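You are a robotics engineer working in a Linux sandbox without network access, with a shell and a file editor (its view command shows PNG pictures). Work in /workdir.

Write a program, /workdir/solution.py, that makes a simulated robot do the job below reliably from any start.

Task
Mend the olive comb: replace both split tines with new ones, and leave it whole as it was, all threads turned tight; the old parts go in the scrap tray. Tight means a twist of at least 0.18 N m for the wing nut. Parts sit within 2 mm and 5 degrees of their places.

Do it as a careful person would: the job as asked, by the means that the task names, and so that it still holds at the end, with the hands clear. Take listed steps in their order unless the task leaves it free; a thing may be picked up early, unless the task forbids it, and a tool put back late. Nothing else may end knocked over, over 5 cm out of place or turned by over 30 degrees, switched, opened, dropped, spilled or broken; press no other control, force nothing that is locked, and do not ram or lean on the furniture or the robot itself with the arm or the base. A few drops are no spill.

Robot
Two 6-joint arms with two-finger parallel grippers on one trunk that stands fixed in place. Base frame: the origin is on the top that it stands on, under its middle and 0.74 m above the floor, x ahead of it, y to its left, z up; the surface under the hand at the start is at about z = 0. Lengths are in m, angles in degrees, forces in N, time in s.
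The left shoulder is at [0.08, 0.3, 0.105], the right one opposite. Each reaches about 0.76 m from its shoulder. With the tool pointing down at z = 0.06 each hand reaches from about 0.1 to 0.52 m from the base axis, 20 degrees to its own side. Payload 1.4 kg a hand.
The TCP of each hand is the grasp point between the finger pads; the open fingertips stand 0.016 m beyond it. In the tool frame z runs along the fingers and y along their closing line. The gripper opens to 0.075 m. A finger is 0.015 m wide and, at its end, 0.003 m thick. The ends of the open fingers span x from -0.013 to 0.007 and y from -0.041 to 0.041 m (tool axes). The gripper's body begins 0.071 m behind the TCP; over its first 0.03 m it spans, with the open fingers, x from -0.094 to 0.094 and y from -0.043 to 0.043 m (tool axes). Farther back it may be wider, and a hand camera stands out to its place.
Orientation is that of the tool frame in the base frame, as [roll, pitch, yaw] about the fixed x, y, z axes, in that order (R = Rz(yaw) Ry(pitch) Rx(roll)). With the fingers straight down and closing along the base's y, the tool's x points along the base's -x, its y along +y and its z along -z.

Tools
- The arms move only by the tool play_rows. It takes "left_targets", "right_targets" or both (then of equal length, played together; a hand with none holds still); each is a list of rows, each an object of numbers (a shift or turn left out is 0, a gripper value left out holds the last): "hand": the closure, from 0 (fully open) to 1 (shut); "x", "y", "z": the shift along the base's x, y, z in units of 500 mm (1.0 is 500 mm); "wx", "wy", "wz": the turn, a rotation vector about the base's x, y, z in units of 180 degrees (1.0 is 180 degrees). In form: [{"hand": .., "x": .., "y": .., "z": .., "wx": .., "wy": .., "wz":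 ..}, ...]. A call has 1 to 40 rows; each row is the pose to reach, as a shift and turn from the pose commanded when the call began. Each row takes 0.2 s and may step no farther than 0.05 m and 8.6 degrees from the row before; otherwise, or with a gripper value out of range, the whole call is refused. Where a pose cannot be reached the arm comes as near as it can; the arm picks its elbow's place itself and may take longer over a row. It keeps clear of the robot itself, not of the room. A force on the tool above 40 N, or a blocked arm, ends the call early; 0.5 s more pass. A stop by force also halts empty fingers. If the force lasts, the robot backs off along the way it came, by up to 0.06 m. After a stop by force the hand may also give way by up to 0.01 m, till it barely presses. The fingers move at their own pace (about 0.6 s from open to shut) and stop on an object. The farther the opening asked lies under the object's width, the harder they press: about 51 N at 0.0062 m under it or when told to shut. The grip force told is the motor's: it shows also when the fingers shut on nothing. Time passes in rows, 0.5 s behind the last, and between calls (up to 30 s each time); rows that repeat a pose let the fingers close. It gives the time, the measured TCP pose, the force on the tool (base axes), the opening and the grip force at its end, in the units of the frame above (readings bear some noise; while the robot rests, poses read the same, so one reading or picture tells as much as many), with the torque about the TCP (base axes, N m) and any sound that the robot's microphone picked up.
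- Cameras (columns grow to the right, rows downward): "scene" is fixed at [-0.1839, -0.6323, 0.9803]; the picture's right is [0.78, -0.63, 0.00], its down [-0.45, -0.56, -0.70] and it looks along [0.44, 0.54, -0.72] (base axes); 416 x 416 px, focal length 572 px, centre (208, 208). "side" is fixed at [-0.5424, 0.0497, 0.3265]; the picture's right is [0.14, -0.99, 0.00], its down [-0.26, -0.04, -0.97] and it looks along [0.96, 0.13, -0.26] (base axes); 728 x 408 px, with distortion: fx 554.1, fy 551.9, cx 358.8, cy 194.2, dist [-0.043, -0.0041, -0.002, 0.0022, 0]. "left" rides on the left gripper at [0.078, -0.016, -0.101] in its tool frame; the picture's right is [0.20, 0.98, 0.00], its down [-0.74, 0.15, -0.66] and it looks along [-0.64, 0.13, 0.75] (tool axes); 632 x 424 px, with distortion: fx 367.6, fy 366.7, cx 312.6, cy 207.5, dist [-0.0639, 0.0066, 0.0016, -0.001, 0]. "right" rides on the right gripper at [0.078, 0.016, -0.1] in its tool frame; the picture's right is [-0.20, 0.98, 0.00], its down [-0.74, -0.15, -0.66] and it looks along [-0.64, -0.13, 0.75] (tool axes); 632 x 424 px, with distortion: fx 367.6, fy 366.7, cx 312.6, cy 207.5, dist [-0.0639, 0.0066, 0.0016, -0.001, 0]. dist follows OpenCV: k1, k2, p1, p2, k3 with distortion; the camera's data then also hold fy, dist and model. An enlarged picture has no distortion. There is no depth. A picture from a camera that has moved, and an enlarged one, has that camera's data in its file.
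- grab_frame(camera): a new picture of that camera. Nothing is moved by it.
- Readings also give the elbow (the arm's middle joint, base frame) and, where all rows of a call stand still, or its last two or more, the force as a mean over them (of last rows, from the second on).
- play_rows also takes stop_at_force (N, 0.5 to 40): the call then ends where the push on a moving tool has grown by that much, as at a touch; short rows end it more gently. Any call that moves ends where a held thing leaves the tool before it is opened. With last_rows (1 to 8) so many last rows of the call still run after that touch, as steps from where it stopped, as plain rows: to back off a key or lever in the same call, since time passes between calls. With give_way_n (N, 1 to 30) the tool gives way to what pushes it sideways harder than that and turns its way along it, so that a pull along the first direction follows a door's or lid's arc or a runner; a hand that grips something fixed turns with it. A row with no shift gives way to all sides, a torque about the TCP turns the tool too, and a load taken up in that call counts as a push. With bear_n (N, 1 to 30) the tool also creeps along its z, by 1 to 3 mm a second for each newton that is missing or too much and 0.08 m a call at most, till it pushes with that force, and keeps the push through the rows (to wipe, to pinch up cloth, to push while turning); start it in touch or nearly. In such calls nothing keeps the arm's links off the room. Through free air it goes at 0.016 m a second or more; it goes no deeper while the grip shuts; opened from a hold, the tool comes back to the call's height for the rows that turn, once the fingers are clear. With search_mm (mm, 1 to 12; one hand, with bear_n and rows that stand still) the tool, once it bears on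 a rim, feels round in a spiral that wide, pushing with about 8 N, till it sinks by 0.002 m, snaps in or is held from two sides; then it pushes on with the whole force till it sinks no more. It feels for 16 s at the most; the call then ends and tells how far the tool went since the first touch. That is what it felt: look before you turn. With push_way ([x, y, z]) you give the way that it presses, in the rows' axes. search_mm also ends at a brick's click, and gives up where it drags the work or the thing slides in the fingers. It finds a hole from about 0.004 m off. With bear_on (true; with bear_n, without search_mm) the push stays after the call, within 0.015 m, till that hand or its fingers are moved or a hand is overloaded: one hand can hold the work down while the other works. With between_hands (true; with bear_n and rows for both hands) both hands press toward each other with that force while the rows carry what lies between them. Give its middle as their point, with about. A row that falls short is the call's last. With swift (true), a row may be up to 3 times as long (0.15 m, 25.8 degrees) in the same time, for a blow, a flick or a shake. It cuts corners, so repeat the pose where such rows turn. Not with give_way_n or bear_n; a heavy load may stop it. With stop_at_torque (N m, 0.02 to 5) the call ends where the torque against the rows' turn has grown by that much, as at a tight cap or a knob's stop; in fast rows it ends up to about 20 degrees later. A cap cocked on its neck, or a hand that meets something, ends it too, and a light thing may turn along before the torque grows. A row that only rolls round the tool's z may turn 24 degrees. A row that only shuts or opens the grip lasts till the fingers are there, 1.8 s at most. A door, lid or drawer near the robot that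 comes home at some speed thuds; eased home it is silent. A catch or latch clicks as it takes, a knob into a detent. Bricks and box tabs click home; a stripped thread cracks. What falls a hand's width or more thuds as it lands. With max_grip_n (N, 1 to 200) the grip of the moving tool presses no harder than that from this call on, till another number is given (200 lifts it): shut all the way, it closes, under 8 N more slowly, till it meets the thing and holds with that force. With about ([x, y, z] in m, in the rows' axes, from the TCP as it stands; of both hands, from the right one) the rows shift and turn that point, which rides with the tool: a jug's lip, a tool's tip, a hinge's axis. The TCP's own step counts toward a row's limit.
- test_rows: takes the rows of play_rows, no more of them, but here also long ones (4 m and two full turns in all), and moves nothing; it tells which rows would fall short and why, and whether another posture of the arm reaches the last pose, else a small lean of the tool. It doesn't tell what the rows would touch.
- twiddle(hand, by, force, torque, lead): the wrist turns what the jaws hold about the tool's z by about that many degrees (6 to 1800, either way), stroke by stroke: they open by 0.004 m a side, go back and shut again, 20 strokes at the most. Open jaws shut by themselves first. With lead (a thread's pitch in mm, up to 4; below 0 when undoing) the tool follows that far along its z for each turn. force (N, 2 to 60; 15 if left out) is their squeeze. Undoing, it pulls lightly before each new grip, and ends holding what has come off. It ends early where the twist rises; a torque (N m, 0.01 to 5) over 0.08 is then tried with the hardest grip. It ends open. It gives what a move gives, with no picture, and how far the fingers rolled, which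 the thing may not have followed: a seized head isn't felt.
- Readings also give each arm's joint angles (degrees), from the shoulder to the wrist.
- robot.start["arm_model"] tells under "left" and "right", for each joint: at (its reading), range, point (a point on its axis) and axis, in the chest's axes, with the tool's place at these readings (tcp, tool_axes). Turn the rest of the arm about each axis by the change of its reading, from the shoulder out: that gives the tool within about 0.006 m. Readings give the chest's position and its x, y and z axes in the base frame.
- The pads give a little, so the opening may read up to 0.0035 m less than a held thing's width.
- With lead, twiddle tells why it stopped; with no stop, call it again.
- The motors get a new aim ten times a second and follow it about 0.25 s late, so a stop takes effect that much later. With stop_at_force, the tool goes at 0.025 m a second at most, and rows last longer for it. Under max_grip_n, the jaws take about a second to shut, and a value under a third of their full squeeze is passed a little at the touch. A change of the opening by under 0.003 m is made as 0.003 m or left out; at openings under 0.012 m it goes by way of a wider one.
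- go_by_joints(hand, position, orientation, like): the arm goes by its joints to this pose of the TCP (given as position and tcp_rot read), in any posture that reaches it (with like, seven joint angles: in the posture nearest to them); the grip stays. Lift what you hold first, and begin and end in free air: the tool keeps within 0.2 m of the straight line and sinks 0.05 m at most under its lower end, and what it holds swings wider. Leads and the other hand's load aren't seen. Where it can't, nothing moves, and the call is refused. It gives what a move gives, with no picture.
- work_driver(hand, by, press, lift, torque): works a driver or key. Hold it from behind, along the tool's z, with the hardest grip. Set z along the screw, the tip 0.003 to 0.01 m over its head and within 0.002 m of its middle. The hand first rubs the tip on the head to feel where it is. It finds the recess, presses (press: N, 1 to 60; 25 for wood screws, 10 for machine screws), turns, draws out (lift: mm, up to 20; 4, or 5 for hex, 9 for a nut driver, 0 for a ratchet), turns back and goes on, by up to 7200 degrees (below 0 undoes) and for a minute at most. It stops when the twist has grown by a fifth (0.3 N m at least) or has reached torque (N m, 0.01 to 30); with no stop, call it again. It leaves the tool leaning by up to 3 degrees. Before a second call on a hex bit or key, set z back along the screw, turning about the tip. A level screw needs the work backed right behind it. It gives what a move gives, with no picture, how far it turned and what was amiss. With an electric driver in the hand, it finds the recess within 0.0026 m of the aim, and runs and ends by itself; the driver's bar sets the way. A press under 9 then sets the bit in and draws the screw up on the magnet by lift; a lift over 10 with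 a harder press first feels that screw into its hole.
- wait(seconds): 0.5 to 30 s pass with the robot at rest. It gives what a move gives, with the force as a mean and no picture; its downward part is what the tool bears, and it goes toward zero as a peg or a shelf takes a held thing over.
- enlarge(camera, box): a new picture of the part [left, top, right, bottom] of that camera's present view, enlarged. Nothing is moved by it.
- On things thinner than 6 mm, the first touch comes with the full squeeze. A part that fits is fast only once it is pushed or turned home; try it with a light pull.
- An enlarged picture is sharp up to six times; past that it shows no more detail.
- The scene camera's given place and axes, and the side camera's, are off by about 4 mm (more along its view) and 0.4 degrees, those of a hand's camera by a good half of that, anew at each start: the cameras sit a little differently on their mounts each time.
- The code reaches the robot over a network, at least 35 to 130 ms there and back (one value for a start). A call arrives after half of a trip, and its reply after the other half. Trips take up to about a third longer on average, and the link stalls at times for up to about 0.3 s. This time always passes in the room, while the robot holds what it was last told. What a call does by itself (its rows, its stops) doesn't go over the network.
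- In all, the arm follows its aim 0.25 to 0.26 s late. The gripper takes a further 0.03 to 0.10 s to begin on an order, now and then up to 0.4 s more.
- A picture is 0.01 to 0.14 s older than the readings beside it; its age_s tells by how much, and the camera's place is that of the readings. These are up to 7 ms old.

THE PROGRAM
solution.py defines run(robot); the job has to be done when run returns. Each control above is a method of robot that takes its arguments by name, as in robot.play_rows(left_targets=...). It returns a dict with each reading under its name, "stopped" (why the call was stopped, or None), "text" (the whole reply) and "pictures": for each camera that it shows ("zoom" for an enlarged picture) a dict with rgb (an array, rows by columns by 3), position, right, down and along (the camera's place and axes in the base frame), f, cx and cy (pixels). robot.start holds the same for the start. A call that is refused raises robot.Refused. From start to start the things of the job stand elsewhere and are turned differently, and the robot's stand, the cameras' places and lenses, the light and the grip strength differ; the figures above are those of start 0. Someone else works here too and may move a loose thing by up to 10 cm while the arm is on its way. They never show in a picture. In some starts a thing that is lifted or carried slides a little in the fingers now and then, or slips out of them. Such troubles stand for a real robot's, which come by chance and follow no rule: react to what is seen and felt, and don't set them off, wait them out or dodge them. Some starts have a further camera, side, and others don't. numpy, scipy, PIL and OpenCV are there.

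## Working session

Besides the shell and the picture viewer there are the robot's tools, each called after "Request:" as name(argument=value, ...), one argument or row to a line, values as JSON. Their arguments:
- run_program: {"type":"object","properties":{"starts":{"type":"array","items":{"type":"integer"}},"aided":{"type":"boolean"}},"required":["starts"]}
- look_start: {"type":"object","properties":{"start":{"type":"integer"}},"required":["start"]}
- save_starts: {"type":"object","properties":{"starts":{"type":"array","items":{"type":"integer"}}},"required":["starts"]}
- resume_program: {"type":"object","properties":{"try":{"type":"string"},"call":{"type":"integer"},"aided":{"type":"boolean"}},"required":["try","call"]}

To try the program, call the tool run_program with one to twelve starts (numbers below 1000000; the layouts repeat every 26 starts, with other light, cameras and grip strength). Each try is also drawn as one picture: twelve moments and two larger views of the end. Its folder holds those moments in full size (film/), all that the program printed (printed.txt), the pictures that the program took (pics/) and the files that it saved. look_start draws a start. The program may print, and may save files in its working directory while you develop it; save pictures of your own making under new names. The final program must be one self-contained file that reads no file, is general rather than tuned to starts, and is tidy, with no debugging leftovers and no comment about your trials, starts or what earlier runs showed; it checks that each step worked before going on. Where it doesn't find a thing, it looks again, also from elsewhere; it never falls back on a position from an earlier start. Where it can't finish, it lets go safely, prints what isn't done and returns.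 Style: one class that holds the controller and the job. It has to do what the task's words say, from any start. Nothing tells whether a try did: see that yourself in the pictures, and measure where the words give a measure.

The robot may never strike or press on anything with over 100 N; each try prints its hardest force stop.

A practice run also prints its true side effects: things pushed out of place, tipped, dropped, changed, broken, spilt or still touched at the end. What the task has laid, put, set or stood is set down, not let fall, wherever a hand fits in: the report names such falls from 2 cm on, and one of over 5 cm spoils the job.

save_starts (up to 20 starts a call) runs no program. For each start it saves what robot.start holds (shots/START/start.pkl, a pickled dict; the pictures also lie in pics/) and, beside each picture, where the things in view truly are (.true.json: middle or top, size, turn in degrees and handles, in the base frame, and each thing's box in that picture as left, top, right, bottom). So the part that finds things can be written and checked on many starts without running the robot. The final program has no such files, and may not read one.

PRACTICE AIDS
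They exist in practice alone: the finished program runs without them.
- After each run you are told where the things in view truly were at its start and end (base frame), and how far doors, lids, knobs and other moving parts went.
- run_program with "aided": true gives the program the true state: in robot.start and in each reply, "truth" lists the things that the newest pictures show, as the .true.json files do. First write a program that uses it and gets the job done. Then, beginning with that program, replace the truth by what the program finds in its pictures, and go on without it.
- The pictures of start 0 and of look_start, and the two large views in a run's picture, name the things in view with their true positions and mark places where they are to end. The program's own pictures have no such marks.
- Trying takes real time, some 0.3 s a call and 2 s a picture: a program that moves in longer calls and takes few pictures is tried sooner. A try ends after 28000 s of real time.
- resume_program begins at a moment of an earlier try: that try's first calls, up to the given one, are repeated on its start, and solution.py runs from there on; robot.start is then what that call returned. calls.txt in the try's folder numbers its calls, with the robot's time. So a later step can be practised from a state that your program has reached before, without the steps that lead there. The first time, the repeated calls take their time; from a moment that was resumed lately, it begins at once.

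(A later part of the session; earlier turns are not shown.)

```bash
cd /workdir && cat dev/e4.py && cat use.py vl.py mont.py lay.py && python3 lay.py && cat shots/24/pics/000_scene.true.json | head -c 3000
```

```text
def run(robot):
    b=Bot(robot); h='left'; rng=np.random.default_rng(1)
    b.gbj(h,down([.36,.30,.15],0,10))
    for w in (.075,.045,.02):
        b.grip(h,w); b.play(h,[b.cmd[h]]); b.pic(h,'f%d'%(w*1000),[150,80,480,300])
    b.grip(h,.075)
    c=np.array([.284,.251,0]); n=0
    while n<45:
        yaw=rng.uniform(-120,100); tilt=rng.uniform(-10,35)
        T=pose(Rx(rng.normal()*8*D))@down([0,0,0],yaw,tilt); C=T@MOUNT[h]
        d=rot(rng.normal(size=3)*5*D)@C[:3,:3]@[0,-.2,1]; d/=np.linalg.norm(d)
        z=rng.uniform(.145,.18); rng_=(z+C[2,3]-.05)/-d[2]
        T[:3,3]=c+[0,rng.uniform(-.06,.06),.05]-d*rng_-C[:3,3]
        if rng_>.4 or T[0,3]>.36 or any(ik(h,X) is None or ik(h,X)[3]>85*D for X in b.path(b.cmd[h],T)): continue
        b.go(h,T); b.pic(h,'comb%d'%n); n+=1
        if n%3==0:
            for k in range(2):
                T=T.copy(); T[:3,3]+=rng.normal(size=3)*.004; b.go(h,T); b.pic(h,'comb%d_%d'%(n,k))
    b.save()
import os
exec(''.join(open('/workdir/dev/%s.py'%f).read() for f in('kin','vis','shapes')))
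from mont import mont
import sys,pickle,re
from mont import mont
L=pickle.load(open(sys.argv[1]+'/log.pkl','rb'))
S=[l for l in L if re.search(sys.argv[2],l['tag']) and 'pic' in l]
if len(sys.argv)>5: S=S[slice(*[int(x) if x else None for x in sys.argv[5].split(':')])]
mont([l['pic']['rgb'][...,::-1] for l in S],'v/a.png',int(sys.argv[3]),int(sys.argv[4]) or None,[l['tag'] for l in S]); print(len(S))
import sys,cv2,numpy as np
def mont(files,out,cols=3,w=None,labels=None):
    ims=[cv2.imread(f) if isinstance(f,str) else f for f in files]
    if w: ims=[cv2.resize(i,(w,int(i.shape[0]*w/i.shape[1])),interpolation=cv2.INTER_AREA if i.shape[1]>w else cv2.INTER_CUBIC) for i in ims]
    H=max(i.shape[0] for i in ims);W=max(i.shape[1] for i in ims)
    rows=(len(ims)+cols-1)//cols
    M=np.zeros((rows*H,cols*W,3),np.uint8)
    for k,i in enumerate(ims):
        i=i.copy()
        if labels: cv2.putText(i,str(labels[k]),(3,14),0,0.5,(0,255,255),1)
        M[k//cols*H:k//cols*H+i.shape[0],k%cols*W:k%cols*W+i.shape[1]]=i
    cv2.imwrite(out,M)
if __name__=='__main__':
    out,cols,w=sys.argv[1],int(sys.argv[2]),int(sys.argv[3])
    mont(sys.argv[4:],out,cols,w or None,[f[-28:] for f in sys.argv[4:]])
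import json,pickle,numpy as np,glob
for s in range(26):
    d=pickle.load(open(f'shots/{s}/start.pkl','rb'))
    t=json.load(open(f'shots/{s}/pics/000_scene.true.json'))['things']
    comb=[x for x in t if x['name']=='olive comb'][0]
    bar=[x for x in t if x['name']=='keeper bar'][0]
    c=np.array(bar['centre'][:2]); a=np.radians(comb['yaw']); u=np.array([np.cos(a),np.sin(a)]); v=np.array([-u[1],u[0]])
    print('==',s,list(d['pictures']), 'L',d['left_position'],'R',d['right_position'], 'chest',d['chest position'])
    print('   comb',comb['centre'],comb['size'],comb['yaw'],'bar',bar['centre'],bar['size'],bar['yaw'],bar['foot_top_z'])
    o=[]
    for x in t:
        if x['name'] in('tine','split tine','wing nut'):
            p=np.array(x['centre'][:2])-c
            if abs(p@v)<0.003 and abs(p@u)<.15: o.append((round(p@u*1000),x['name'][0], x['yaw'] if x['name'][0]=='w' else ''))
            else: print('   new',x['name'],x['centre'],x['size'],x['yaw'],x['tilt'],x['foot_top_z'], 'rel',(p@u).round(3),(p@v).round(3))
        elif x['name'] not in('olive comb','keeper bar') and 'centre' in x: print('   ',x['name'],x['centre'],x['size'],x['yaw'])
    print('   ',sorted(o))
== 0 ['scene', 'right', 'left', 'side'] L [0.3931, 0.2956, 0.1185] R [0.3857, -0.2217, 0.1239] chest [-0.0, -0.0, 0.1051]
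   comb [0.341, 0.258, 0.026] [0.36, 0.048, 0.051] -140.0 bar [0.385, 0.295, 0.036] [0.24, 0.034, 0.012] -140.0 [0.03, 0.042]
   new tine [0.594, 0.417, 0.054] [0.017, 0.017, 0.092] -135.0 0 [0.008, 0.1] rel -0.239 0.041
   new tine [0.559, 0.382, 0.054] [0.017, 0.017, 0.092] -135.0 0 [0.008, 0.1] rel -0.189 0.045
    leaflet [0.505, 0.054, 0.133] [0.42, 0.193, 0.265] -150.0
    scrap tray [0.163, -0.101, 0.014] [0.13, 0.16, 0.028] -162.0
    [(-106, 'w', -140.0), (-60, 't', ''), (-36, 's', ''), (-12, 't', ''), (11, 't', ''), (35, 's', ''), (60, 't', ''), (105, 'w', -140.0)]
== 1 ['scene', 'right', 'left', 'side'] L [0.3954, 0.2954, 0.1148] R [0.3965, -0.296, 0.12] chest [-0.0001, 0.0, 0.1052]
   comb [0.219, 0.046, 0.026] [0.36, 0.048, 0.051] -128.0 bar [0.255, 0.092, 0.036] [0.24, 0.034, 0.012] -128.0 [0.03, 0.042]
   new tine [0.225, 0.315, 0.054] [0.017, 0.017, 0.092] -90.0 0 [0.008, 0.1] rel -0.157 -0.161
   new tine [0.225, 0.265, 0.054] [0.017, 0.017, 0.092] -90.0 0 [0.008, 0.1] rel -0.118 -0.13
    scrap tray [0.24, -0.379, 0.014] [0.13, 0.16, 0.028] -72.0
    leaflet [0.526, -0.059, 0.133] [0.42, 0.193, 0.265] -94.0
    [(-105, 'w', -128.0), (-60, 't', ''), (-36, 's', ''), (-11, 't', ''), (12, 't', ''), (36, 's', ''), (60, 't', ''), (105, 'w', -128.0)]
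== 2 ['scene', 'right', 'left', 'side'] L [0.3953, 0.2956, 0.1222] R [0.3994, -0.2955, 0.1263] chest [-0.0002, 0.0, 0.1051]
   comb [0.416, -0.003, 0.026] [0.36, 0.048, 0.051] -94.0 bar [0.42, 0.055, 0.036] [0.24, 0.034, 0.012] -94.0 [0.03, 0.042]
   new tine [0.275, 0.165, 0.054] [0.017, 0.017, 0.092] -90.0 0 [0.008, 0.1] rel -0.1 -0.152
   new tine [0.275, 0.115, 0.054] [0.017, 0.017, 0.092] -90.0 0 [0.008, 0.1] rel -0.05 -0.149
    leaflet [0.598, -0.147, 0.133] [0.42, 0.193, 0.265] -96.0
    scrap tray [0.193, -0.506, 0.014] [0.13, 0.16, 0.028] -97.0
    [(-104, 'w', -94.0), (-60, 't', ''), (-36, 's', ''), (-12, 't', ''), (12, 't', ''), (36, 's', ''), (60, 't', ''), (105, 'w', -94.0)]
== 3 ['scene', 'right', 'left', 'side'] L [0.3968, 0.2958, 0.1253] R [0.3071, -0.2959, 0.1252] chest [-0.0001, -0.0, 0.105]
   comb [0.321, 0.122, 0.026] [0.36, 0.048, 0.051] -159.0 bar [0.375, 0.143, 0.036] [0.24, 0.034, 0.012] -159.0 [0.03, 0.042]
   new tine [0.523, 0.346, 0.054] [0.017, 0.017, 0.092] -135.0 0 [0.008, 0.1] rel -0.211 -0.136
   new tine [0.488, 0.311, 0.054] [0.017, 0.017, 0.092] -135.0 0 [0.008, 0.1] rel -0.166 -0.116
    scrap tray [0.142, -0.107, 0.014] [0.13, 0.16, 0.028] -134.0
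    leaflet [0.545, -0.081, 0.133] [0.42, 0.193, 0.265] -130.0
    [(-104, 'w', -159.0), (-59, 't', ''), (-35, 's', ''), (-12, 't', ''), (13, 't', ''), (36, 's', ''), (60, 't', ''), (105, 'w', -159.0)]
== 4 ['scene', 'right', 'left', 'side'] L [0.3964, 0.2952, 0.115] R [0.3972, -0.2961, 0.1199] chest [0.0001, -0.0001, 0.1051]
   comb [0.329, 0.002, 0.026] [0.36, 0.048, 0.051] -93.0 bar [0.332, 0.06, 0.036] [0.24, 0.034, 0.012] -93.0 [0.03, 0.042]
   new tine [0.275, 0.265, 0.054] [0.017, 0.017, 0.092] -90.0 0 [0.008, 0.1] rel -0.202 -0.068
   new tine [0.275, 0.215, 0.054] [0.017, 0.017, 0.092] -90.0 0 [0.008, 0.1] rel -0.152 -0.065
    scrap tray [0.35, -0.386, 0.014] [0.13, 0.16, 0.028] -85.0
    leaflet [0.554, -0.053, 0.133] [0.42, 0.193, 0.265] -102.0
    [(-104, 'w', -93.0), (-59, 't', ''), (-36, 's', ''), (-12, 't', ''), (12, 't', ''), (36, 's', ''), (60, 't', ''), (105, 'w', -93.0)]
== 5 ['scene', 'right', 'left', 'side'] L [0.3967, 0.2948, 0.1169] R [0.3862, -0.2221, 0.1225] chest [0.0001, -0.0001, 0.1049]
   comb [0.236, 0.16, 0.026] [0.36, 0.048, 0.051] -167.0 bar [0.293, 0.173, 0.036] [0.24, 0.034, 0.012] -167.0 [0.03, 0.042]
   new tine [0.559, 0.382, 0.054] [0.017, 0.017, 0.092] -135.0 0 [0.008, 0.1] rel -0.306 -0.144
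   new tine [0.523, 0.346, 0.054] [0.017, 0.017, 0.092] -135.0 0 [0.008, 0.1] rel -0.263 -0.117
    scrap tray [0.266, -0.13, 0.014] [0.13, 0.16, 0.028] -143.0
    leaflet [0.608, 0.015, 0.133] [0.42, 0.193, 0.265] -133.0
    [(-105, 'w', -167.0), (-60, 't', ''), (-36, 's', ''), (-11, 't', ''), (12, 't', ''), (36, 's', ''), (61, 't', ''), (105, 'w', -167.0)]
== 6 ['scene', 'right', 'left', 'side'] L [0.2888, 0.3738, 0.1469] R [0.397, -0.2959, 0.1203] chest [0.0, -0.0001, 0.105]
   comb [0.403, -0.051, 0.026] [0.36, 0.048, 0.051] -21.0 bar [0.349, -0.03, 0.036] [0.24, 0.034, 0.012] -21.0 [0.03, 0.042]
   new tine [0.135, -0.025, 0.054] [0.017, 0.017, 0.092] 0.0 0 [0.008, 0.1] rel -0.202 -0.072
   new tine [0.185, -0.025, 0.054] [0.017, 0.017, 0.092] 0.0 0 [0.008, 0.1] rel -0.155 -0.054
    leaflet [0.584, 0.258, 0.133] [0.42, 0.193, 0.265] 2.0
    scrap tray [0.717, -0.124, 0.014] [0.13, 0.16, 0.028] 1.0
    [(-105, 'w', -21.0), (-60, 't', ''), (-35, 's', ''), (-12, 't', ''), (12, 't', ''), (36, 's', ''), (60, 't', ''), (105, 'w', -21.0)]
== 7 ['scene', 'right', 'left', 'side'] L [0.3959, 0.2956, 0.1184] R [0.3976, -0.2961, 0.1197] chest [0.0001, 0.0001, 0.105]
   comb [0.236, 0.238, 0.026] [0.36, 0.048, 0.051] -120.0 bar [0.265, 0.288, 0.036] [0.24, 0.034, 0.012] -120.0 [0.03, 0.042]
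   new tine [0.225, 0.615, 0.054] [0.017, 0.017, 0.092] -90.0 0 [0.008, 0.1] rel -0.263 -0.198
   new tine [0.225, 0.565, 0.054] [0.017, 0.017, 0.092] -90.0 0 [0.008, 0.1] rel -0.22 -0.173
    leaflet [0.526, 0.344, 0.133] [0.42, 0.193, 0.265] -93.0
    scrap tray [0.193, -0.039, 0.014] [0.13, 0.16, 0.028] -91.0
    [(-105, 'w', -120.0), (-60, 't', ''), (-36, 's', ''), (-13, 't', ''), (12, 't', ''), (36, 's', ''), (60, 't', ''), (105, 'w', -120.0)]
== 8 ['scene', 'right', 'left', 'side'] L [0.3946, 0.2952, 0.1146] R [0.3868, -0.2212, 0.12] chest [0.0001, 0.0, 0.1048]
   comb [0.363, 0.114, 0.026] [0.36, 0.048, 0.051] -154.0 bar [0.415, 0.139, 0.036] [0.24, 0.034, 0.012] -154.0 [0.03, 0.042]
   new tine [0.594, 0.417, 0.054] [0.017, 0.017, 0.092] -135.0 0 [0.008, 0.1] rel -0.283 -0.171
   new tine [0.559, 0.382, 0.054] [0.017, 0.017, 0.092] -135.0 0 [0.008, 0.1] rel -0.236 -0.155
    scrap tray [0.195, -0.143, 0.014] [0.13, 0.16, 0.028] -129.0
    leaflet [0.609, 0.044, 0.133] [0.42, 0.193, 0.265] -141.0
    [(-106, 'w', -154.0), (-60, 't', ''), (-36, 's', ''), (-12, 't', ''), (12, 't', ''), (36, 's', ''), (60, 't', ''), (105, 'w', -154.0)]
== 9 ['scene', 'right', 'left', 'side'] L [0.3963, 0.2953, 0.1277] R [0.3873, -0.2213, 0.1258] chest [0.0, 0.0, 0.1052]
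   comb [0.318, 0.173, 0.026] [0.36, 0.048, 0.051] -164.0 bar [0.374, 0.189, 0.036] [0.24, 0.034, 0.012] -164.0 [0.03, 0.042]
   new tine [0.594, 0.417, 0.054] [0.017, 0.017, 0.092] -135.0 0 [0.008, 0.1] rel -0.274 -0.159
   new tine [0.559, 0.382, 0.054] [0.017, 0.017, 0.092] -135.0 0 [0.008, 0.1] rel -0.231 -0.135
    scrap tray [0.208, -0.138, 0.014] [0.13, 0.16, 0.028] -173.0
    leaflet [0.684, 0.036, 0.133] [0.42, 0.193, 0.265] -137.0
    [(-105, 'w', -164.0), (-59, 't', ''), (-35, 's', ''), (-11, 't', ''), (12, 't', ''), (36, 's', ''), (60, 't', ''), (105, 'w', -164.0)]
== 10 ['scene', 'right', 'left', 'side'] L [0.3939, 0.2955, 0.1218] R [0.3047, -0.2959, 0.1268] chest [-0.0, 0.0, 0.1051]
   comb [0.387, 0.225, 0.026] [0.36, 0.048, 0.051] -160.0 bar [0.442, 0.246, 0.036] [0.24, 0.034, 0.012] -160.0 [0.03, 0.042]
   new tine [0.594, 0.417, 0.054] [0.017, 0.017, 0.092] -135.0 0 [0.008, 0.1] rel -0.201 -0.109
   new tine [0.559, 0.382, 0.054] [0.017, 0.017, 0.092] -135.0 0 [0.008, 0.1] rel -0.156 -0.088
    scrap tray [0.178, -0.053, 0.014] [0.13, 0.16, 0.028] -98.0
    leaflet [0.526, -0.047, 0.133] [0.42, 0.193, 0.265] -138.0
    [(-104, 'w', -160.0), (-60, 't', ''), (-35, 's', ''), (-12, 't', ''), (13, 't', ''), (36, 's', ''), (61, 't', ''), (106, 'w', -160.0)]
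== 11 ['scene', 'right', 'left', 'side'] L [0.3968, 0.2959, 0.115] R [0.3966, -0.2958, 0.1202] chest [0.0001, -0.0, 0.105]
   comb [0.242, 0.003, 0.026] [0.36, 0.048, 0.051] -74.0 bar [0.226, 0.059, 0.036] [0.24, 0.034, 0.012] -74.0 [0.03, 0.042]
   new tine [0.275, 0.265, 0.054] [0.017, 0.017, 0.092] -90.0 0 [0.008, 0.1] rel -0.185 0.104
   new tine [0.275, 0.215, 0.054] [0.017, 0.017, 0.092] -90.0 0 [0.008, 0.1] rel -0.136 0.09
    scrap tray [0.324, -0.366, 0.014] [0.13, 0.16, 0.028] -59.0
    leaflet [0.609, -0.01, 0.133] [0.42, 0.193, 0.265] -91.0
    [(-105, 'w', -74.0), (-59, 't', ''), (-36, 's', ''), (-12, 't', ''), (12, 't', ''), (36, 's', ''), (60, 't', ''), (105, 'w', -74.0)]
== 12 ['scene', 'right', 'left', 'side'] L [0.1898, 0.628, 0.1127] R [0.3874, -0.2216, 0.1205] chest [-0.0001, 0.0001, 0.1049]
   comb [0.386, 0.262, 0.026] [0.36, 0.048, 0.051] -162.0 bar [0.442, 0.279, 0.036] [0.24, 0.034, 0.012] -162.0 [0.03, 0.042]
   new tine [0.594, 0.417, 0.054] [0.017, 0.017, 0.092] -135.0 0 [0.008, 0.1] rel -0.187 -0.084
   new tine [0.559, 0.382, 0.054] [0.017, 0.017, 0.092] -135.0 0 [0.008, 0.1] rel -0.143 -0.062
    scrap tray [0.27, -0.064, 0.014] [0.13, 0.16, 0.028] -104.0
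    leaflet [0.639, 0.031, 0.133] [0.42, 0.193, 0.265] -132.0
    [(-105, 'w', -162.0), (-60, 't', ''), (-36, 's', ''), (-12, 't', ''), (12, 't', ''), (37, 's', ''), (61, 't', ''), (105, 'w', -162.0)]
== 13 ['scene', 'right', 'left', 'side'] L [0.3973, 0.2955, 0.1202] R [0.3052, -0.2961, 0.1256] chest [0.0001, -0.0, 0.1049]
   comb [0.336, 0.232, 0.026] [0.36, 0.048, 0.051] -112.0 bar [0.358, 0.286, 0.036] [0.24, 0.034, 0.012] -112.0 [0.03, 0.042]
   new tine [0.594, 0.417, 0.054] [0.017, 0.017, 0.092] -135.0 0 [0.008, 0.1] rel -0.21 0.17
   new tine [0.559, 0.382, 0.054] [0.017, 0.017, 0.092] -135.0 0 [0.008, 0.1] rel -0.164 0.15
    leaflet [0.515, -0.032, 0.133] [0.42, 0.193, 0.265] -122.0
    scrap tray [0.134, 0.053, 0.014] [0.13, 0.16, 0.028] -138.0
    [(-105, 'w', -112.0), (-60, 't', ''), (-36, 's', ''), (-12, 't', ''), (12, 't', ''), (36, 's', ''), (60, 't', ''), (105, 'w', -112.0)]
== 14 ['scene', 'right', 'left', 'side'] L [0.3873, 0.2209, 0.1248] R [0.3966, -0.2955, 0.1204] chest [0.0002, -0.0001, 0.105]
   comb [0.448, 0.104, 0.026] [0.36, 0.048, 0.051] -9.0 bar [0.391, 0.113, 0.036] [0.24, 0.034, 0.012] -9.0 [0.03, 0.042]
   new tine [0.235, -0.025, 0.054] [0.017, 0.017, 0.092] 0.0 0 [0.008, 0.1] rel -0.132 -0.161
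   new tine [0.285, -0.025, 0.054] [0.017, 0.017, 0.092] 0.0 0 [0.008, 0.1] rel -0.083 -0.153
    leaflet [0.569, 0.288, 0.133] [0.42, 0.193, 0.265] -5.0
    scrap tray [0.746, -0.133, 0.014] [0.13, 0.16, 0.028] 30.0
    [(-105, 'w', -9.0), (-60, 't', ''), (-36, 's', ''), (-12, 't', ''), (12, 't', ''), (35, 's', ''), (60, 't', ''), (105, 'w', -9.0)]
== 15 ['scene', 'right', 'left', 'side'] L [0.3866, 0.2214, 0.132] R [0.398, -0.2959, 0.1192] chest [-0.0001, 0.0002, 0.1051]
   comb [0.32, -0.154, 0.026] [0.36, 0.048, 0.051] -19.0 bar [0.265, -0.135, 0.036] [0.24, 0.034, 0.012] -19.0 [0.03, 0.042]
   new tine [0.235, -0.025, 0.054] [0.017, 0.017, 0.092] 0.0 0 [0.008, 0.1] rel -0.064 0.094
   new tine [0.285, -0.025, 0.054] [0.017, 0.017, 0.092] 0.0 0 [0.008, 0.1] rel -0.017 0.111
    leaflet [0.641, 0.298, 0.133] [0.42, 0.193, 0.265] 3.0
    scrap tray [0.562, 0.035, 0.014] [0.13, 0.16, 0.028] 105.0
    [(-105, 'w', -19.0), (-60, 't', ''), (-36, 's', ''), (-12, 't', ''), (12, 't', ''), (36, 's', ''), (60, 't', ''), (105, 'w', -19.0)]
== 16 ['scene', 'right', 'left', 'side'] L [0.3051, 0.2959, 0.128] R [0.3992, -0.2958, 0.1268] chest [-0.0, -0.0, 0.105]
   comb [0.345, -0.107, 0.026] [0.36, 0.048, 0.051] -12.0 bar [0.289, -0.096, 0.036] [0.24, 0.034, 0.012] -12.0 [0.03, 0.042]
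   new tine [0.078, 0.099, 0.054] [0.017, 0.017, 0.092] -45.0 0 [0.008, 0.1] rel -0.247 0.147
   new tine [0.113, 0.064, 0.054] [0.017, 0.017, 0.092] -45.0 0 [0.008, 0.1] rel -0.205 0.12
    scrap tray [0.478, -0.424, 0.014] [0.13, 0.16, 0.028] -42.0
    leaflet [0.554, 0.066, 0.133] [0.42, 0.193, 0.265] -45.0
    [(-105, 'w', -12.0), (-60, 't', ''), (-37, 's', ''), (-12, 't', ''), (11, 't', ''), (36, 's', ''), (59, 't', ''), (104, 'w', -12.0)]
== 17 ['scene', 'right', 'left', 'side'] L [0.3955, 0.2957, 0.1224] R [0.3891, -0.2208, 0.1273] chest [0.0001, -0.0001, 0.105]
   comb [0.306, 0.222, 0.026] [0.36, 0.048, 0.051] -172.0 bar [0.363, 0.23, 0.036] [0.24, 0.034, 0.012] -172.0 [0.03, 0.042]
   new tine [0.559, 0.382, 0.054] [0.017, 0.017, 0.092] -135.0 0 [0.008, 0.1] rel -0.215 -0.123
   new tine [0.523, 0.346, 0.054] [0.017, 0.017, 0.092] -135.0 0 [0.008, 0.1] rel -0.175 -0.093
    scrap tray [0.204, -0.19, 0.014] [0.13, 0.16, 0.028] -152.0
    leaflet [0.595, 0.072, 0.133] [0.42, 0.193, 0.265] -139.0
    [(-105, 'w', -172.0), (-61, 't', ''), (-36, 's', ''), (-12, 't', ''), (12, 't', ''), (35, 's', ''), (60, 't', ''), (105, 'w', -172.0)]
== 18 ['scene', 'right', 'left', 'side'] L [0.1885, 0.6278, 0.0927] R [0.3044, -0.2993, 0.1265] chest [-0.0, 0.0002, 0.105]
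   comb [0.28, 0.275, 0.026] [0.36, 0.048, 0.051] -61.0 bar [0.252, 0.326, 0.036] [0.24, 0.034, 0.012] -61.0 [0.03, 0.042]
   new tine [0.594, 0.417, 0.054] [0.017, 0.017, 0.092] -135.0 0 [0.008, 0.1] rel 0.086 0.343
   new tine [0.559, 0.382, 0.054] [0.017, 0.017, 0.092] -135.0 0 [0.008, 0.1] rel 0.1 0.296
    scrap tray [0.157, -0.08, 0.014] [0.13, 0.16, 0.028] -109.0
    leaflet [0.497, -0.068, 0.133] [0.42, 0.193, 0.265] -136.0
    [(-105, 'w', -61.0), (-60, 't', ''), (-35, 's', ''), (-12, 't', ''), (13, 't', ''), (36, 's', ''), (60, 't', ''), (105, 'w', -61.0)]
== 19 ['scene', 'right', 'left', 'side'] L [0.3949, 0.296, 0.1086] R [0.3981, -0.2957, 0.1265] chest [-0.0, -0.0003, 0.1049]
   comb [0.24, -0.016, 0.026] [0.36, 0.048, 0.051] -55.0 bar [0.206, 0.031, 0.036] [0.24, 0.034, 0.012] -55.0 [0.03, 0.042]
   new tine [0.275, 0.265, 0.054] [0.017, 0.017, 0.092] -90.0 0 [0.008, 0.1] rel -0.152 0.191
   new tine [0.275, 0.215, 0.054] [0.017, 0.017, 0.092] -90.0 0 [0.008, 0.1] rel -0.111 0.162
    scrap tray [0.289, -0.36, 0.014] [0.13, 0.16, 0.028] -74.0
    leaflet [0.527, 0.023, 0.133] [0.42, 0.193, 0.265] -79.0
    [(-105, 'w', -55.0), (-60, 't', ''), (-36, 's', ''), (-12, 't', ''), (12, 't', ''), (36, 's', ''), (60, 't', ''), (105, 'w', -55.0)]
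== 20 ['scene', 'right', 'left', 'side'] L [0.3956, 0.296, 0.1091] R [0.3978, -0.2958, 0.1196] chest [-0.0, 0.0001, 0.1049]
   comb [0.296, -0.004, 0.026] [0.36, 0.048, 0.051] -89.0 bar [0.295, 0.054, 0.036] [0.24, 0.034, 0.012] -89.0 [0.03, 0.042]
   new tine [0.275, 0.265, 0.054] [0.017, 0.017, 0.092] -90.0 0 [0.008, 0.1] rel -0.211 -0.016
   new tine [0.275, 0.215, 0.054] [0.017, 0.017, 0.092] -90.0 0 [0.008, 0.1] rel -0.161 -0.017
    scrap tray [0.225, -0.416, 0.014] [0.13, 0.16, 0.028] -115.0
    leaflet [0.542, -0.064, 0.133] [0.42, 0.193, 0.265] -95.0
    [(-105, 'w', -89.0), (-60, 't', ''), (-36, 's', ''), (-12, 't', ''), (12, 't', ''), (36, 's', ''), (60, 't', ''), (105, 'w', -89.0)]
== 21 ['scene', 'right', 'left', 'side'] L [0.1881, 0.6248, 0.1234] R [0.3966, -0.2951, 0.1204] chest [-0.0, 0.0001, 0.1051]
   comb [0.256, 0.29, 0.026] [0.36, 0.048, 0.051] -81.0 bar [0.247, 0.347, 0.036] [0.24, 0.034, 0.012] -81.0 [0.03, 0.042]
   new tine [0.225, 0.615, 0.054] [0.017, 0.017, 0.092] -90.0 0 [0.008, 0.1] rel -0.268 0.02
   new tine [0.225, 0.565, 0.054] [0.017, 0.017, 0.092] -90.0 0 [0.008, 0.1] rel -0.219 0.012
    scrap tray [0.232, -0.018, 0.014] [0.13, 0.16, 0.028] -120.0
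    leaflet [0.51, 0.438, 0.133] [0.42, 0.193, 0.265] -98.0
    [(-106, 'w', -81.0), (-61, 't', ''), (-36, 's', ''), (-12, 't', ''), (11, 't', ''), (35, 's', ''), (104, 'w', -81.0)]
== 22 ['scene', 'right', 'left', 'side'] L [0.3948, 0.2956, 0.1167] R [0.3856, -0.2212, 0.1223] chest [0.0001, -0.0002, 0.1052]
   comb [0.265, 0.159, 0.026] [0.36, 0.048, 0.051] -178.0 bar [0.323, 0.161, 0.036] [0.24, 0.034, 0.012] -178.0 [0.03, 0.042]
   new tine [0.594, 0.417, 0.054] [0.017, 0.017, 0.092] -135.0 0 [0.008, 0.1] rel -0.28 -0.246
   new tine [0.559, 0.382, 0.054] [0.017, 0.017, 0.092] -135.0 0 [0.008, 0.1] rel -0.244 -0.213
    scrap tray [0.178, -0.125, 0.014] [0.13, 0.16, 0.028] -136.0
    leaflet [0.593, 0.039, 0.133] [0.42, 0.193, 0.265] -142.0
    [(-105, 'w', -178.0), (-60, 't', ''), (-36, 's', ''), (-12, 't', ''), (12, 't', ''), (36, 's', ''), (60, 't', ''), (105, 'w', -178.0)]
== 23 ['scene', 'right', 'left', 'side'] L [0.3981, 0.2954, 0.1139] R [0.3973, -0.2948, 0.1195] chest [0.0, 0.0, 0.105]
   comb [0.267, 0.014, 0.026] [0.36, 0.048, 0.051] -38.0 bar [0.221, 0.049, 0.036] [0.24, 0.034, 0.012] -38.0 [0.03, 0.042]
   new tine [0.275, 0.265, 0.054] [0.017, 0.017, 0.092] -90.0 0 [0.008, 0.1] rel -0.09 0.203
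   new tine [0.275, 0.215, 0.054] [0.017, 0.017, 0.092] -90.0 0 [0.008, 0.1] rel -0.06 0.164
    scrap tray [0.296, -0.385, 0.014] [0.13, 0.16, 0.028] -82.0
    leaflet [0.558, -0.052, 0.133] [0.42, 0.193, 0.265] -93.0
    [(-105, 'w', -38.0), (-60, 't', ''), (-36, 's', ''), (-12, 't', ''), (12, 't', ''), (36, 's', ''), (60, 't', ''), (105, 'w', -38.0)]
== 24 ['scene', 'right', 'left', 'side'] L [0.3969, 0.2951, 0.1155] R [0.387, -0.2214, 0.1209] chest [0.0001, -0.0001, 0.105]
   comb [0.272, 0.194, 0.026] [0.36, 0.048, 0.051] -101.0 bar [0.284, 0.251, 0.036] [0.24, 0.034, 0.012] -101.0 [0.03, 0.042]
   new tine [0.594, 0.417, 0.054] [0.017, 0.017, 0.092] -135.0 0 [0.008, 0.1] rel -0.222 0.273
   new tine [0.559, 0.382, 0.054] [0.017, 0.017, 0.092] -135.0 0 [0.008, 0.1] rel -0.181 0.245
    scrap tray [0.203, -0.137, 0.014] [0.13, 0.16, 0.028] -136.0
    leaflet [0.587, 0.087, 0.133] [0.42, 0.193, 0.265] -122.0
    [(-105, 'w', -101.0), (-60, 't', ''), (-36, 's', ''), (-12, 't', ''), (12, 't', ''), (36, 's', ''), (60, 't', ''), (105, 'w', -101.0)]
== 25 ['scene', 'right', 'left', 'side'] L [0.1876, 0.627, 0.1176] R [0.3058, -0.2958, 0.1252] chest [0.0, 0.0001, 0.105]
   comb [0.333, 0.246, 0.026] [0.36, 0.048, 0.051] -169.0 bar [0.39, 0.257, 0.036] [0.24, 0.034, 0.012] -169.0 [0.03, 0.042]
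   new tine [0.594, 0.417, 0.054] [0.017, 0.017, 0.092] -135.0 0 [0.008, 0.1] rel -0.231 -0.118
   new tine [0.559, 0.382, 0.054] [0.017, 0.017, 0.092] -135.0 0 [0.008, 0.1] rel -0.19 -0.09
    scrap tray [0.168, -0.094, 0.014] [0.13, 0.16, 0.028] -149.0
    leaflet [0.541, -0.021, 0.133] [0.42, 0.193, 0.265] -138.0
    [(-105, 'w', -169.0), (-60, 't', ''), (-36, 's', ''), (-12, 't', ''), (12, 't', ''), (36, 's', ''), (60, 't', ''), (105, 'w', -169.0)]
{"time_s": 0.0, "things": [{"name": "olive comb", "centre": [0.272, 0.194, 0.026], "size": [0.36, 0.048, 0.051], "yaw": -101.0, "tilt": 0, "foot_top_z": [0.0, 0.051], "box": [141, 166, 227, 297]}, {"name": "tine", "centre": [0.295, 0.31, 0.058], "size": [0.017, 0.017, 0.092], "yaw": -101.0, "tilt": 0, "foot_top_z": [0.012, 0.104]}, {"name": "tine", "centre": [0.594, 0.417, 0.054], "size": [0.017, 0.017, 0.092], "yaw": -135.0, "tilt": 0, "foot_top_z": [0.008, 0.1], "box": [333, 178, 343, 192]}, {"name": "tine", "centre": [0.286, 0.263, 0.058], "size": [0.017, 0.017, 0.092], "yaw": -101.0, "tilt": 0, "foot_top_z": [0.012, 0.104], "box": [194, 197, 199, 207]}, {"name": "tine", "centre": [0.281, 0.239, 0.058], "size": [0.017, 0.017, 0.092], "yaw": -101.0, "tilt": 0, "foot_top_z": [0.012, 0.104], "box": [189, 206, 194, 216]}, {"name": "tine", "centre": [0.559, 0.382, 0.054], "size": [0.017, 0.017, 0.092], "yaw": -135.0, "tilt": 0, "foot_top_z": [0.008, 0.1]}, {"name": "tine", "centre": [0.272, 0.192, 0.058], "size": [0.017, 0.017, 0.092], "yaw": -101.0, "tilt": 0, "foot_top_z": [0.012, 0.104], "box": [179, 223, 184, 233]}, {"name": "keeper bar", "centre": [0.284, 0.251, 0.036], "size": [0.24, 0.034, 0.012], "yaw": -101.0, "tilt": 0, "foot_top_z": [0.03, 0.042], "box": [163, 166, 225, 255]}, {"name": "wing nut", "centre": [0.304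, 0.354, 0.053], "size": [0.04, 0.017, 0.022], "yaw": -101.0, "tilt": 0, "foot_top_z": [0.042, 0.064], "box": [213, 164, 221, 176]}, {"name": "wing nut", "centre": [0.263, 0.148, 0.053], "size": [0.04, 0.017, 0.022], "yaw": -101.0, "tilt": 0, "foot_top_z": [0.042, 0.064], "box": [166, 237, 176, 253]}, {"name": "split tine", "centre": [0.291, 0.286, 0.058], "size": [0.017, 0.017, 0.092], "yaw": -101.0, "tilt": 0, "foot_top_z": [0.012, 0.104], "box": [199, 188, 204, 199]}, {"name": "split tine", "centre": [0.277, 0.216, 0.058], "size": [0.017, 0.017, 0.092], "yaw": -101.0, "tilt": 0, "foot_top_z": [0.012, 0.104], "box": [184, 214, 189, 224]}, {"name": "scrap tray", "top": [0.203, -0.137, 0.004], "size": [0.12, 0.15], "yaw": -136.0}, {"name": "scrap tray", "centre": [0.203, -0.137, 0.014], "size": [0.13, 0.16, 0.028], "yaw": -136.0, "tilt": 0, "foot_top_z": [0.0, 0.028], "box": [67, 313, 145, 403]}, {"name": "leaflet", "centre": [0.587, 0.087, 0.133], "size": [0.42, 0.193, 0.265], "yaw": -122.0, "tilt": 0, "foot_top_z": [0.0, 0.265], "box": [199, 230, 416, 416]}]}
```

Request:
look_start(
  start=24,
)

```text
time_s: 0.0
left_position: [0.3969, 0.2951, 0.1155]
left_tcp_rot: [-179.5, -0.8, 179.9]
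left_ft_force: [0.4, 1.3, -0.1]
left_ft_torque: [0.01, -0.01, 0.02]
left_gripper_width: 0.075
left_grasp_force: 0.1
left_joint angles: [0.5, 25.2, 0.0, 76.0, 79.7, 89.5, 0.4]
left_elbow: [0.192, 0.299, 0.3439]
right_position: [0.387, -0.2214, 0.1209]
right_tcp_rot: [-180.0, -1.8, 179.9]
right_ft_force: [0.7, 0.2, -0.6]
right_ft_torque: [0.02, -0.01, 0.0]
right_gripper_width: 0.075
right_grasp_force: 0.0
right_joint angles: [11.8, 25.8, 0.0, 74.1, 81.9, 89.6, 11.9]
right_elbow: [0.1922, -0.272, 0.3431]
chest position: [0.0001, -0.0001, 0.105]
chest axes: [[1.0, 0.0, 0.0], [0.0, 1.0, 0.0], [0.0, 0.0, 1.0]]
pictures: runs/008_start24/pics/000_scene.png, runs/008_start24/pics/000_right.png, runs/008_start24/pics/000_left.png, runs/008_start24/pics/000_side.png
```

```bash
cd /workdir && python3 mont.py v/a.png 2 640 runs/008_start24/pics/000_scene.png runs/008_start24/pics/000_side.png runs/008_start24/pics/000_left.png runs/008_start24/pics/000_right.png
```

```text
(no output)
```

View /workdir/v/a.png

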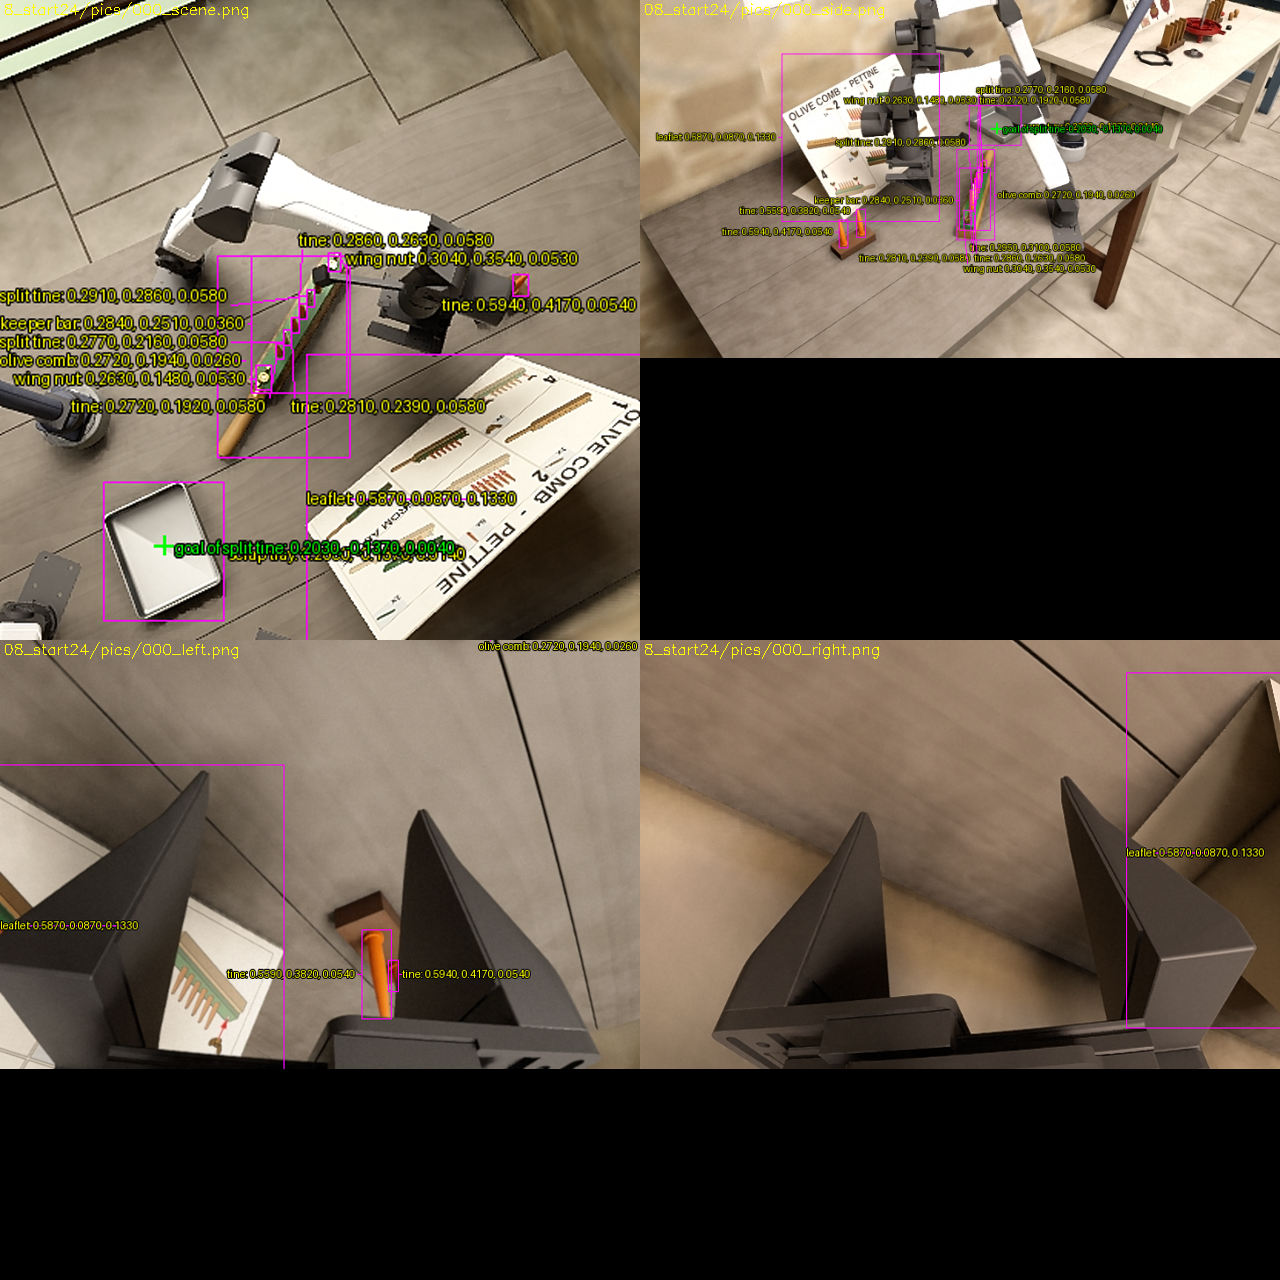

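```bash
cd /workdir && cat calib.py | head -60 && cat meas.py && cat t.py | head -80 && cat runs/007_start50/calls.txt | head -12; ls runs
```

```text
from use import *
def pts(S,o):
    out=np.zeros((len(o['S']),3)); n=o['S'][:,0].astype(int); e=o['S'][:,1].astype(int); w=o['S'][:,2:]
    for k in np.unique(n):
        m=n==k; out[m]=S[k]['a'][e[m]]*(1-w[m])+S[k]['b'][e[m]]*w[m]
    return out
def calib(items,par,names,reaches=(8,6,5,4,3,3),sp=1.5):
    """items: dicts v, mk(par)->solids, T, cov, T0, oth"""
    par=dict(par); p0=np.array([par[n] for n in names],float)
    for reach in reaches:
        dat=[]; cache={}
        for it in items:
            rows=[]
            for v,mk,oth in it.get('views') or [(it['v'],it['mk'],it['oth'])]:
                if mk not in cache: cache[mk]=(mk(par),[mk({**par,n:par[n]+.01}) for n in names])
                S,dS=cache[mk]; o=outline(v,S,it['T'],oth,4,side=1.5)
                if 'sil' in it: k=(o['A']!=o['B']); o={a:b[k] for a,b in o.items()}
                if len(o['P'])<12: continue
                pos,sc=edge_scores(v,o,reach); J=jac(v,it['T'],o)
                G=np.array([((pts(s,o)-o['P'])*J[:,:3]).sum(1)/.01 for s in dS]).T
                rows.append((pos,sc,J,G))
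            dat.append([np.vstack(c) for c in zip(*rows)]+[np.zeros(6)] if rows else None)
        y=np.zeros(len(names)); cur=np.array([par[n] for n in names],float)
        for sig in np.geomspace(reach*.5,max(.6,reach*.15),8):
            A=np.eye(len(names))/sp**2; b=-(cur+y-p0)/sp**2; keep=[]
            for it,d in zip(items,dat):
                if d is None: continue
                pos,sc,J,G,x=d; e,w=assign(pos,sc,J@x+G@y,sig); w=w/sig**2/4; info=np.linalg.inv(it['cov'])
                H=np.linalg.inv(J.T@(J*w[:,None])+info); B=J.T@(G*w[:,None]); g=J.T@(w*e)-info@(x+logm(inv(it['T0'])@it['T']))
                A+=G.T@(G*w[:,None])-B.T@H@B; b+=G.T@(w*e)-B.T@H@g; keep.append((d,H,B,g))
            dy=np.linalg.solve(A,b); y+=dy
            for d,H,B,g in keep: d[4]+=H@(g-B@dy)
        for it,d in zip(items,dat):
            if d is not None: it['T']=it['T']@expm(d[4])
        for n,val in zip(names,cur+y): par[n]=val
    sd=np.sqrt(np.diag(np.linalg.inv(A)))
    print(', '.join('%s=%.2f(%.2f)'%(n,par[n],s) for n,s in zip(names,sd)))
    return par
from calib import *
out={}
for s in (50,76):
    L=pickle.load(open(f'runs/007_start{s}/log.pkl','rb')); h='left'
    T0=inv(MOUNT[h]); T=T0; cov=spread(MOUNT[h],2.3,.2)
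    it=dict(views=[(View(l['pic']),(lambda w:lambda p:fingers_s(p,w))(l['st'][h+'_gripper_width']),[]) for l in L[:3]],T=T0.copy(),T0=T0,cov=cov,sil=1)
    calib([it],FP,['a4'],reaches=(40,25,15,8,5,3),sp=.01); mount=inv(it['T']); print(logm(mount@inv(MOUNT[h])), mount[:3,3]-MOUNT[h][:3,3])
    W=pose(Rz(-101*D),[.2837,.251,0]); S=comb_s(PAR); R=[]
    for l in L[3:]:
        v=View(l['pic']); Tt=v.C@inv(MOUNT[h]); T0=inv(Tt@mount)@W
        cov=spread(inv(W)@Tt,6,3); oth=[(blind_s(.075),inv(mount))]
        T=search(v,S,T0,cov,oth); T,c,q,o=fit(v,S,T0,cov,oth,T=T)
        if q>.6 and len(o['P'])>250: R.append(dict(q=ik(h,Tt,False),T=T,c=c,st=l['st'],tag=l['tag']))
        else: print(l['tag'],round(q,2),o and len(o['P']),end='; ')
    out[s]=(mount,R); print(len(R))
pickle.dump(out,open('meas.pkl','wb'))
from use import *
from scipy.optimize import least_squares
out=pickle.load(open('meas.pkl','rb')); h='left'
def grav(q):
    F=frames(h,q); ax=[F[0][:3,2],F[1][:3,1],F[2][:3,1],F[3][:3,1],F[4][:3,2],F[5][:3,0]]
    m=[(1,1.47,[0,0,.13]),(2,.98,[.12,0,.054]),(3,.47,[.06,0,.05]),(4,.4,[.03,0,0]),(5,.6,[.08,0,0])]
    return np.array([sum(np.cross(app(F[k],c)-F[j][:3,3],[0,0,-9.81*ms])@ax[j] for k,ms,c in m if k>=j) for j in range(6)])
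for s,(mount,R) in out.items():
    G=np.array([grav(r['q']) for r in R]); Q=np.array([r['q'] for r in R]); dq=np.sign(np.diff(Q,axis=0,prepend=Q[:1]))
    print(s,'grav',G.mean(0).round(2),G.std(0).round(2))
    for mode in ('off','off+mount','off+mount+comp','off+mount+comp+back','off+mount+comp+back+gain','off+mount+comp+base'):
        def res(x):
            W=pose(Rz(-101*D+x[2]*D),[.2837+x[0]*MM,.251+x[1]*MM,0]); E=[]
            M=mount@expm(x[9:15]*np.r_[[MM]*3,[D]*3]) if 'mount' in mode else mount
            for r,g,d in zip(R,G,dq):
                q=r['q']+x[3:9]*D+('comp' in mode)*x[15:21]*g*D+('back' in mode)*x[21:27]*d*D+('gain' in mode)*x[27:33]*r['q']*D
                B=expm(x[33:39]*np.r_[[MM]*3,[D]*3]) if 'base' in mode else np.eye(4)
                P=B@fk(h,q)@M@inv(mount); Tt=W@inv(r['T'])@inv(mount)
                E.append(np.r_[(Tt[:3,3]-P[:3,3])/MM,rvec(Tt[:3,:3]@P[:3,:3].T)/D*3])
            return np.r_[np.ravel(E),x[:3]/.3,x[3:]/3]
        x=least_squares(res,np.zeros(39),loss='soft_l1').x; E=res(x)[:6*len(R)].reshape(-1,6)*[1,1,1,1/3,1/3,1/3]
        print(mode,'rms',E.std(0).round(2),'mad',(np.median(np.abs(E),0)*1.48).round(2)); print('    ',*[n+str(x[a:a+6].round(2)) for n,a in(('off',3),('mount',9),('comp',15),('back',21),('gain',27),('base',33)) if n in mode])
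1 1.0 s go_by_joints
2 1.8 s play_rows
3 2.6 s play_rows
4 2.6 s enlarge
5 3.6 s play_rows
6 4.4 s play_rows
7 4.5 s enlarge
8 5.5 s play_rows
9 6.3 s play_rows
10 6.4 s enlarge
11 7.6 s play_rows
12 10.0 s play_rows
003_start25
004_start4
005_start24
006_start1
006_start11
006_start14
006_start16
006_start19
006_start2
006_start20
006_start23
006_start24
006_start4
006_start5
006_start6
007_start50
007_start76
008_start24
```

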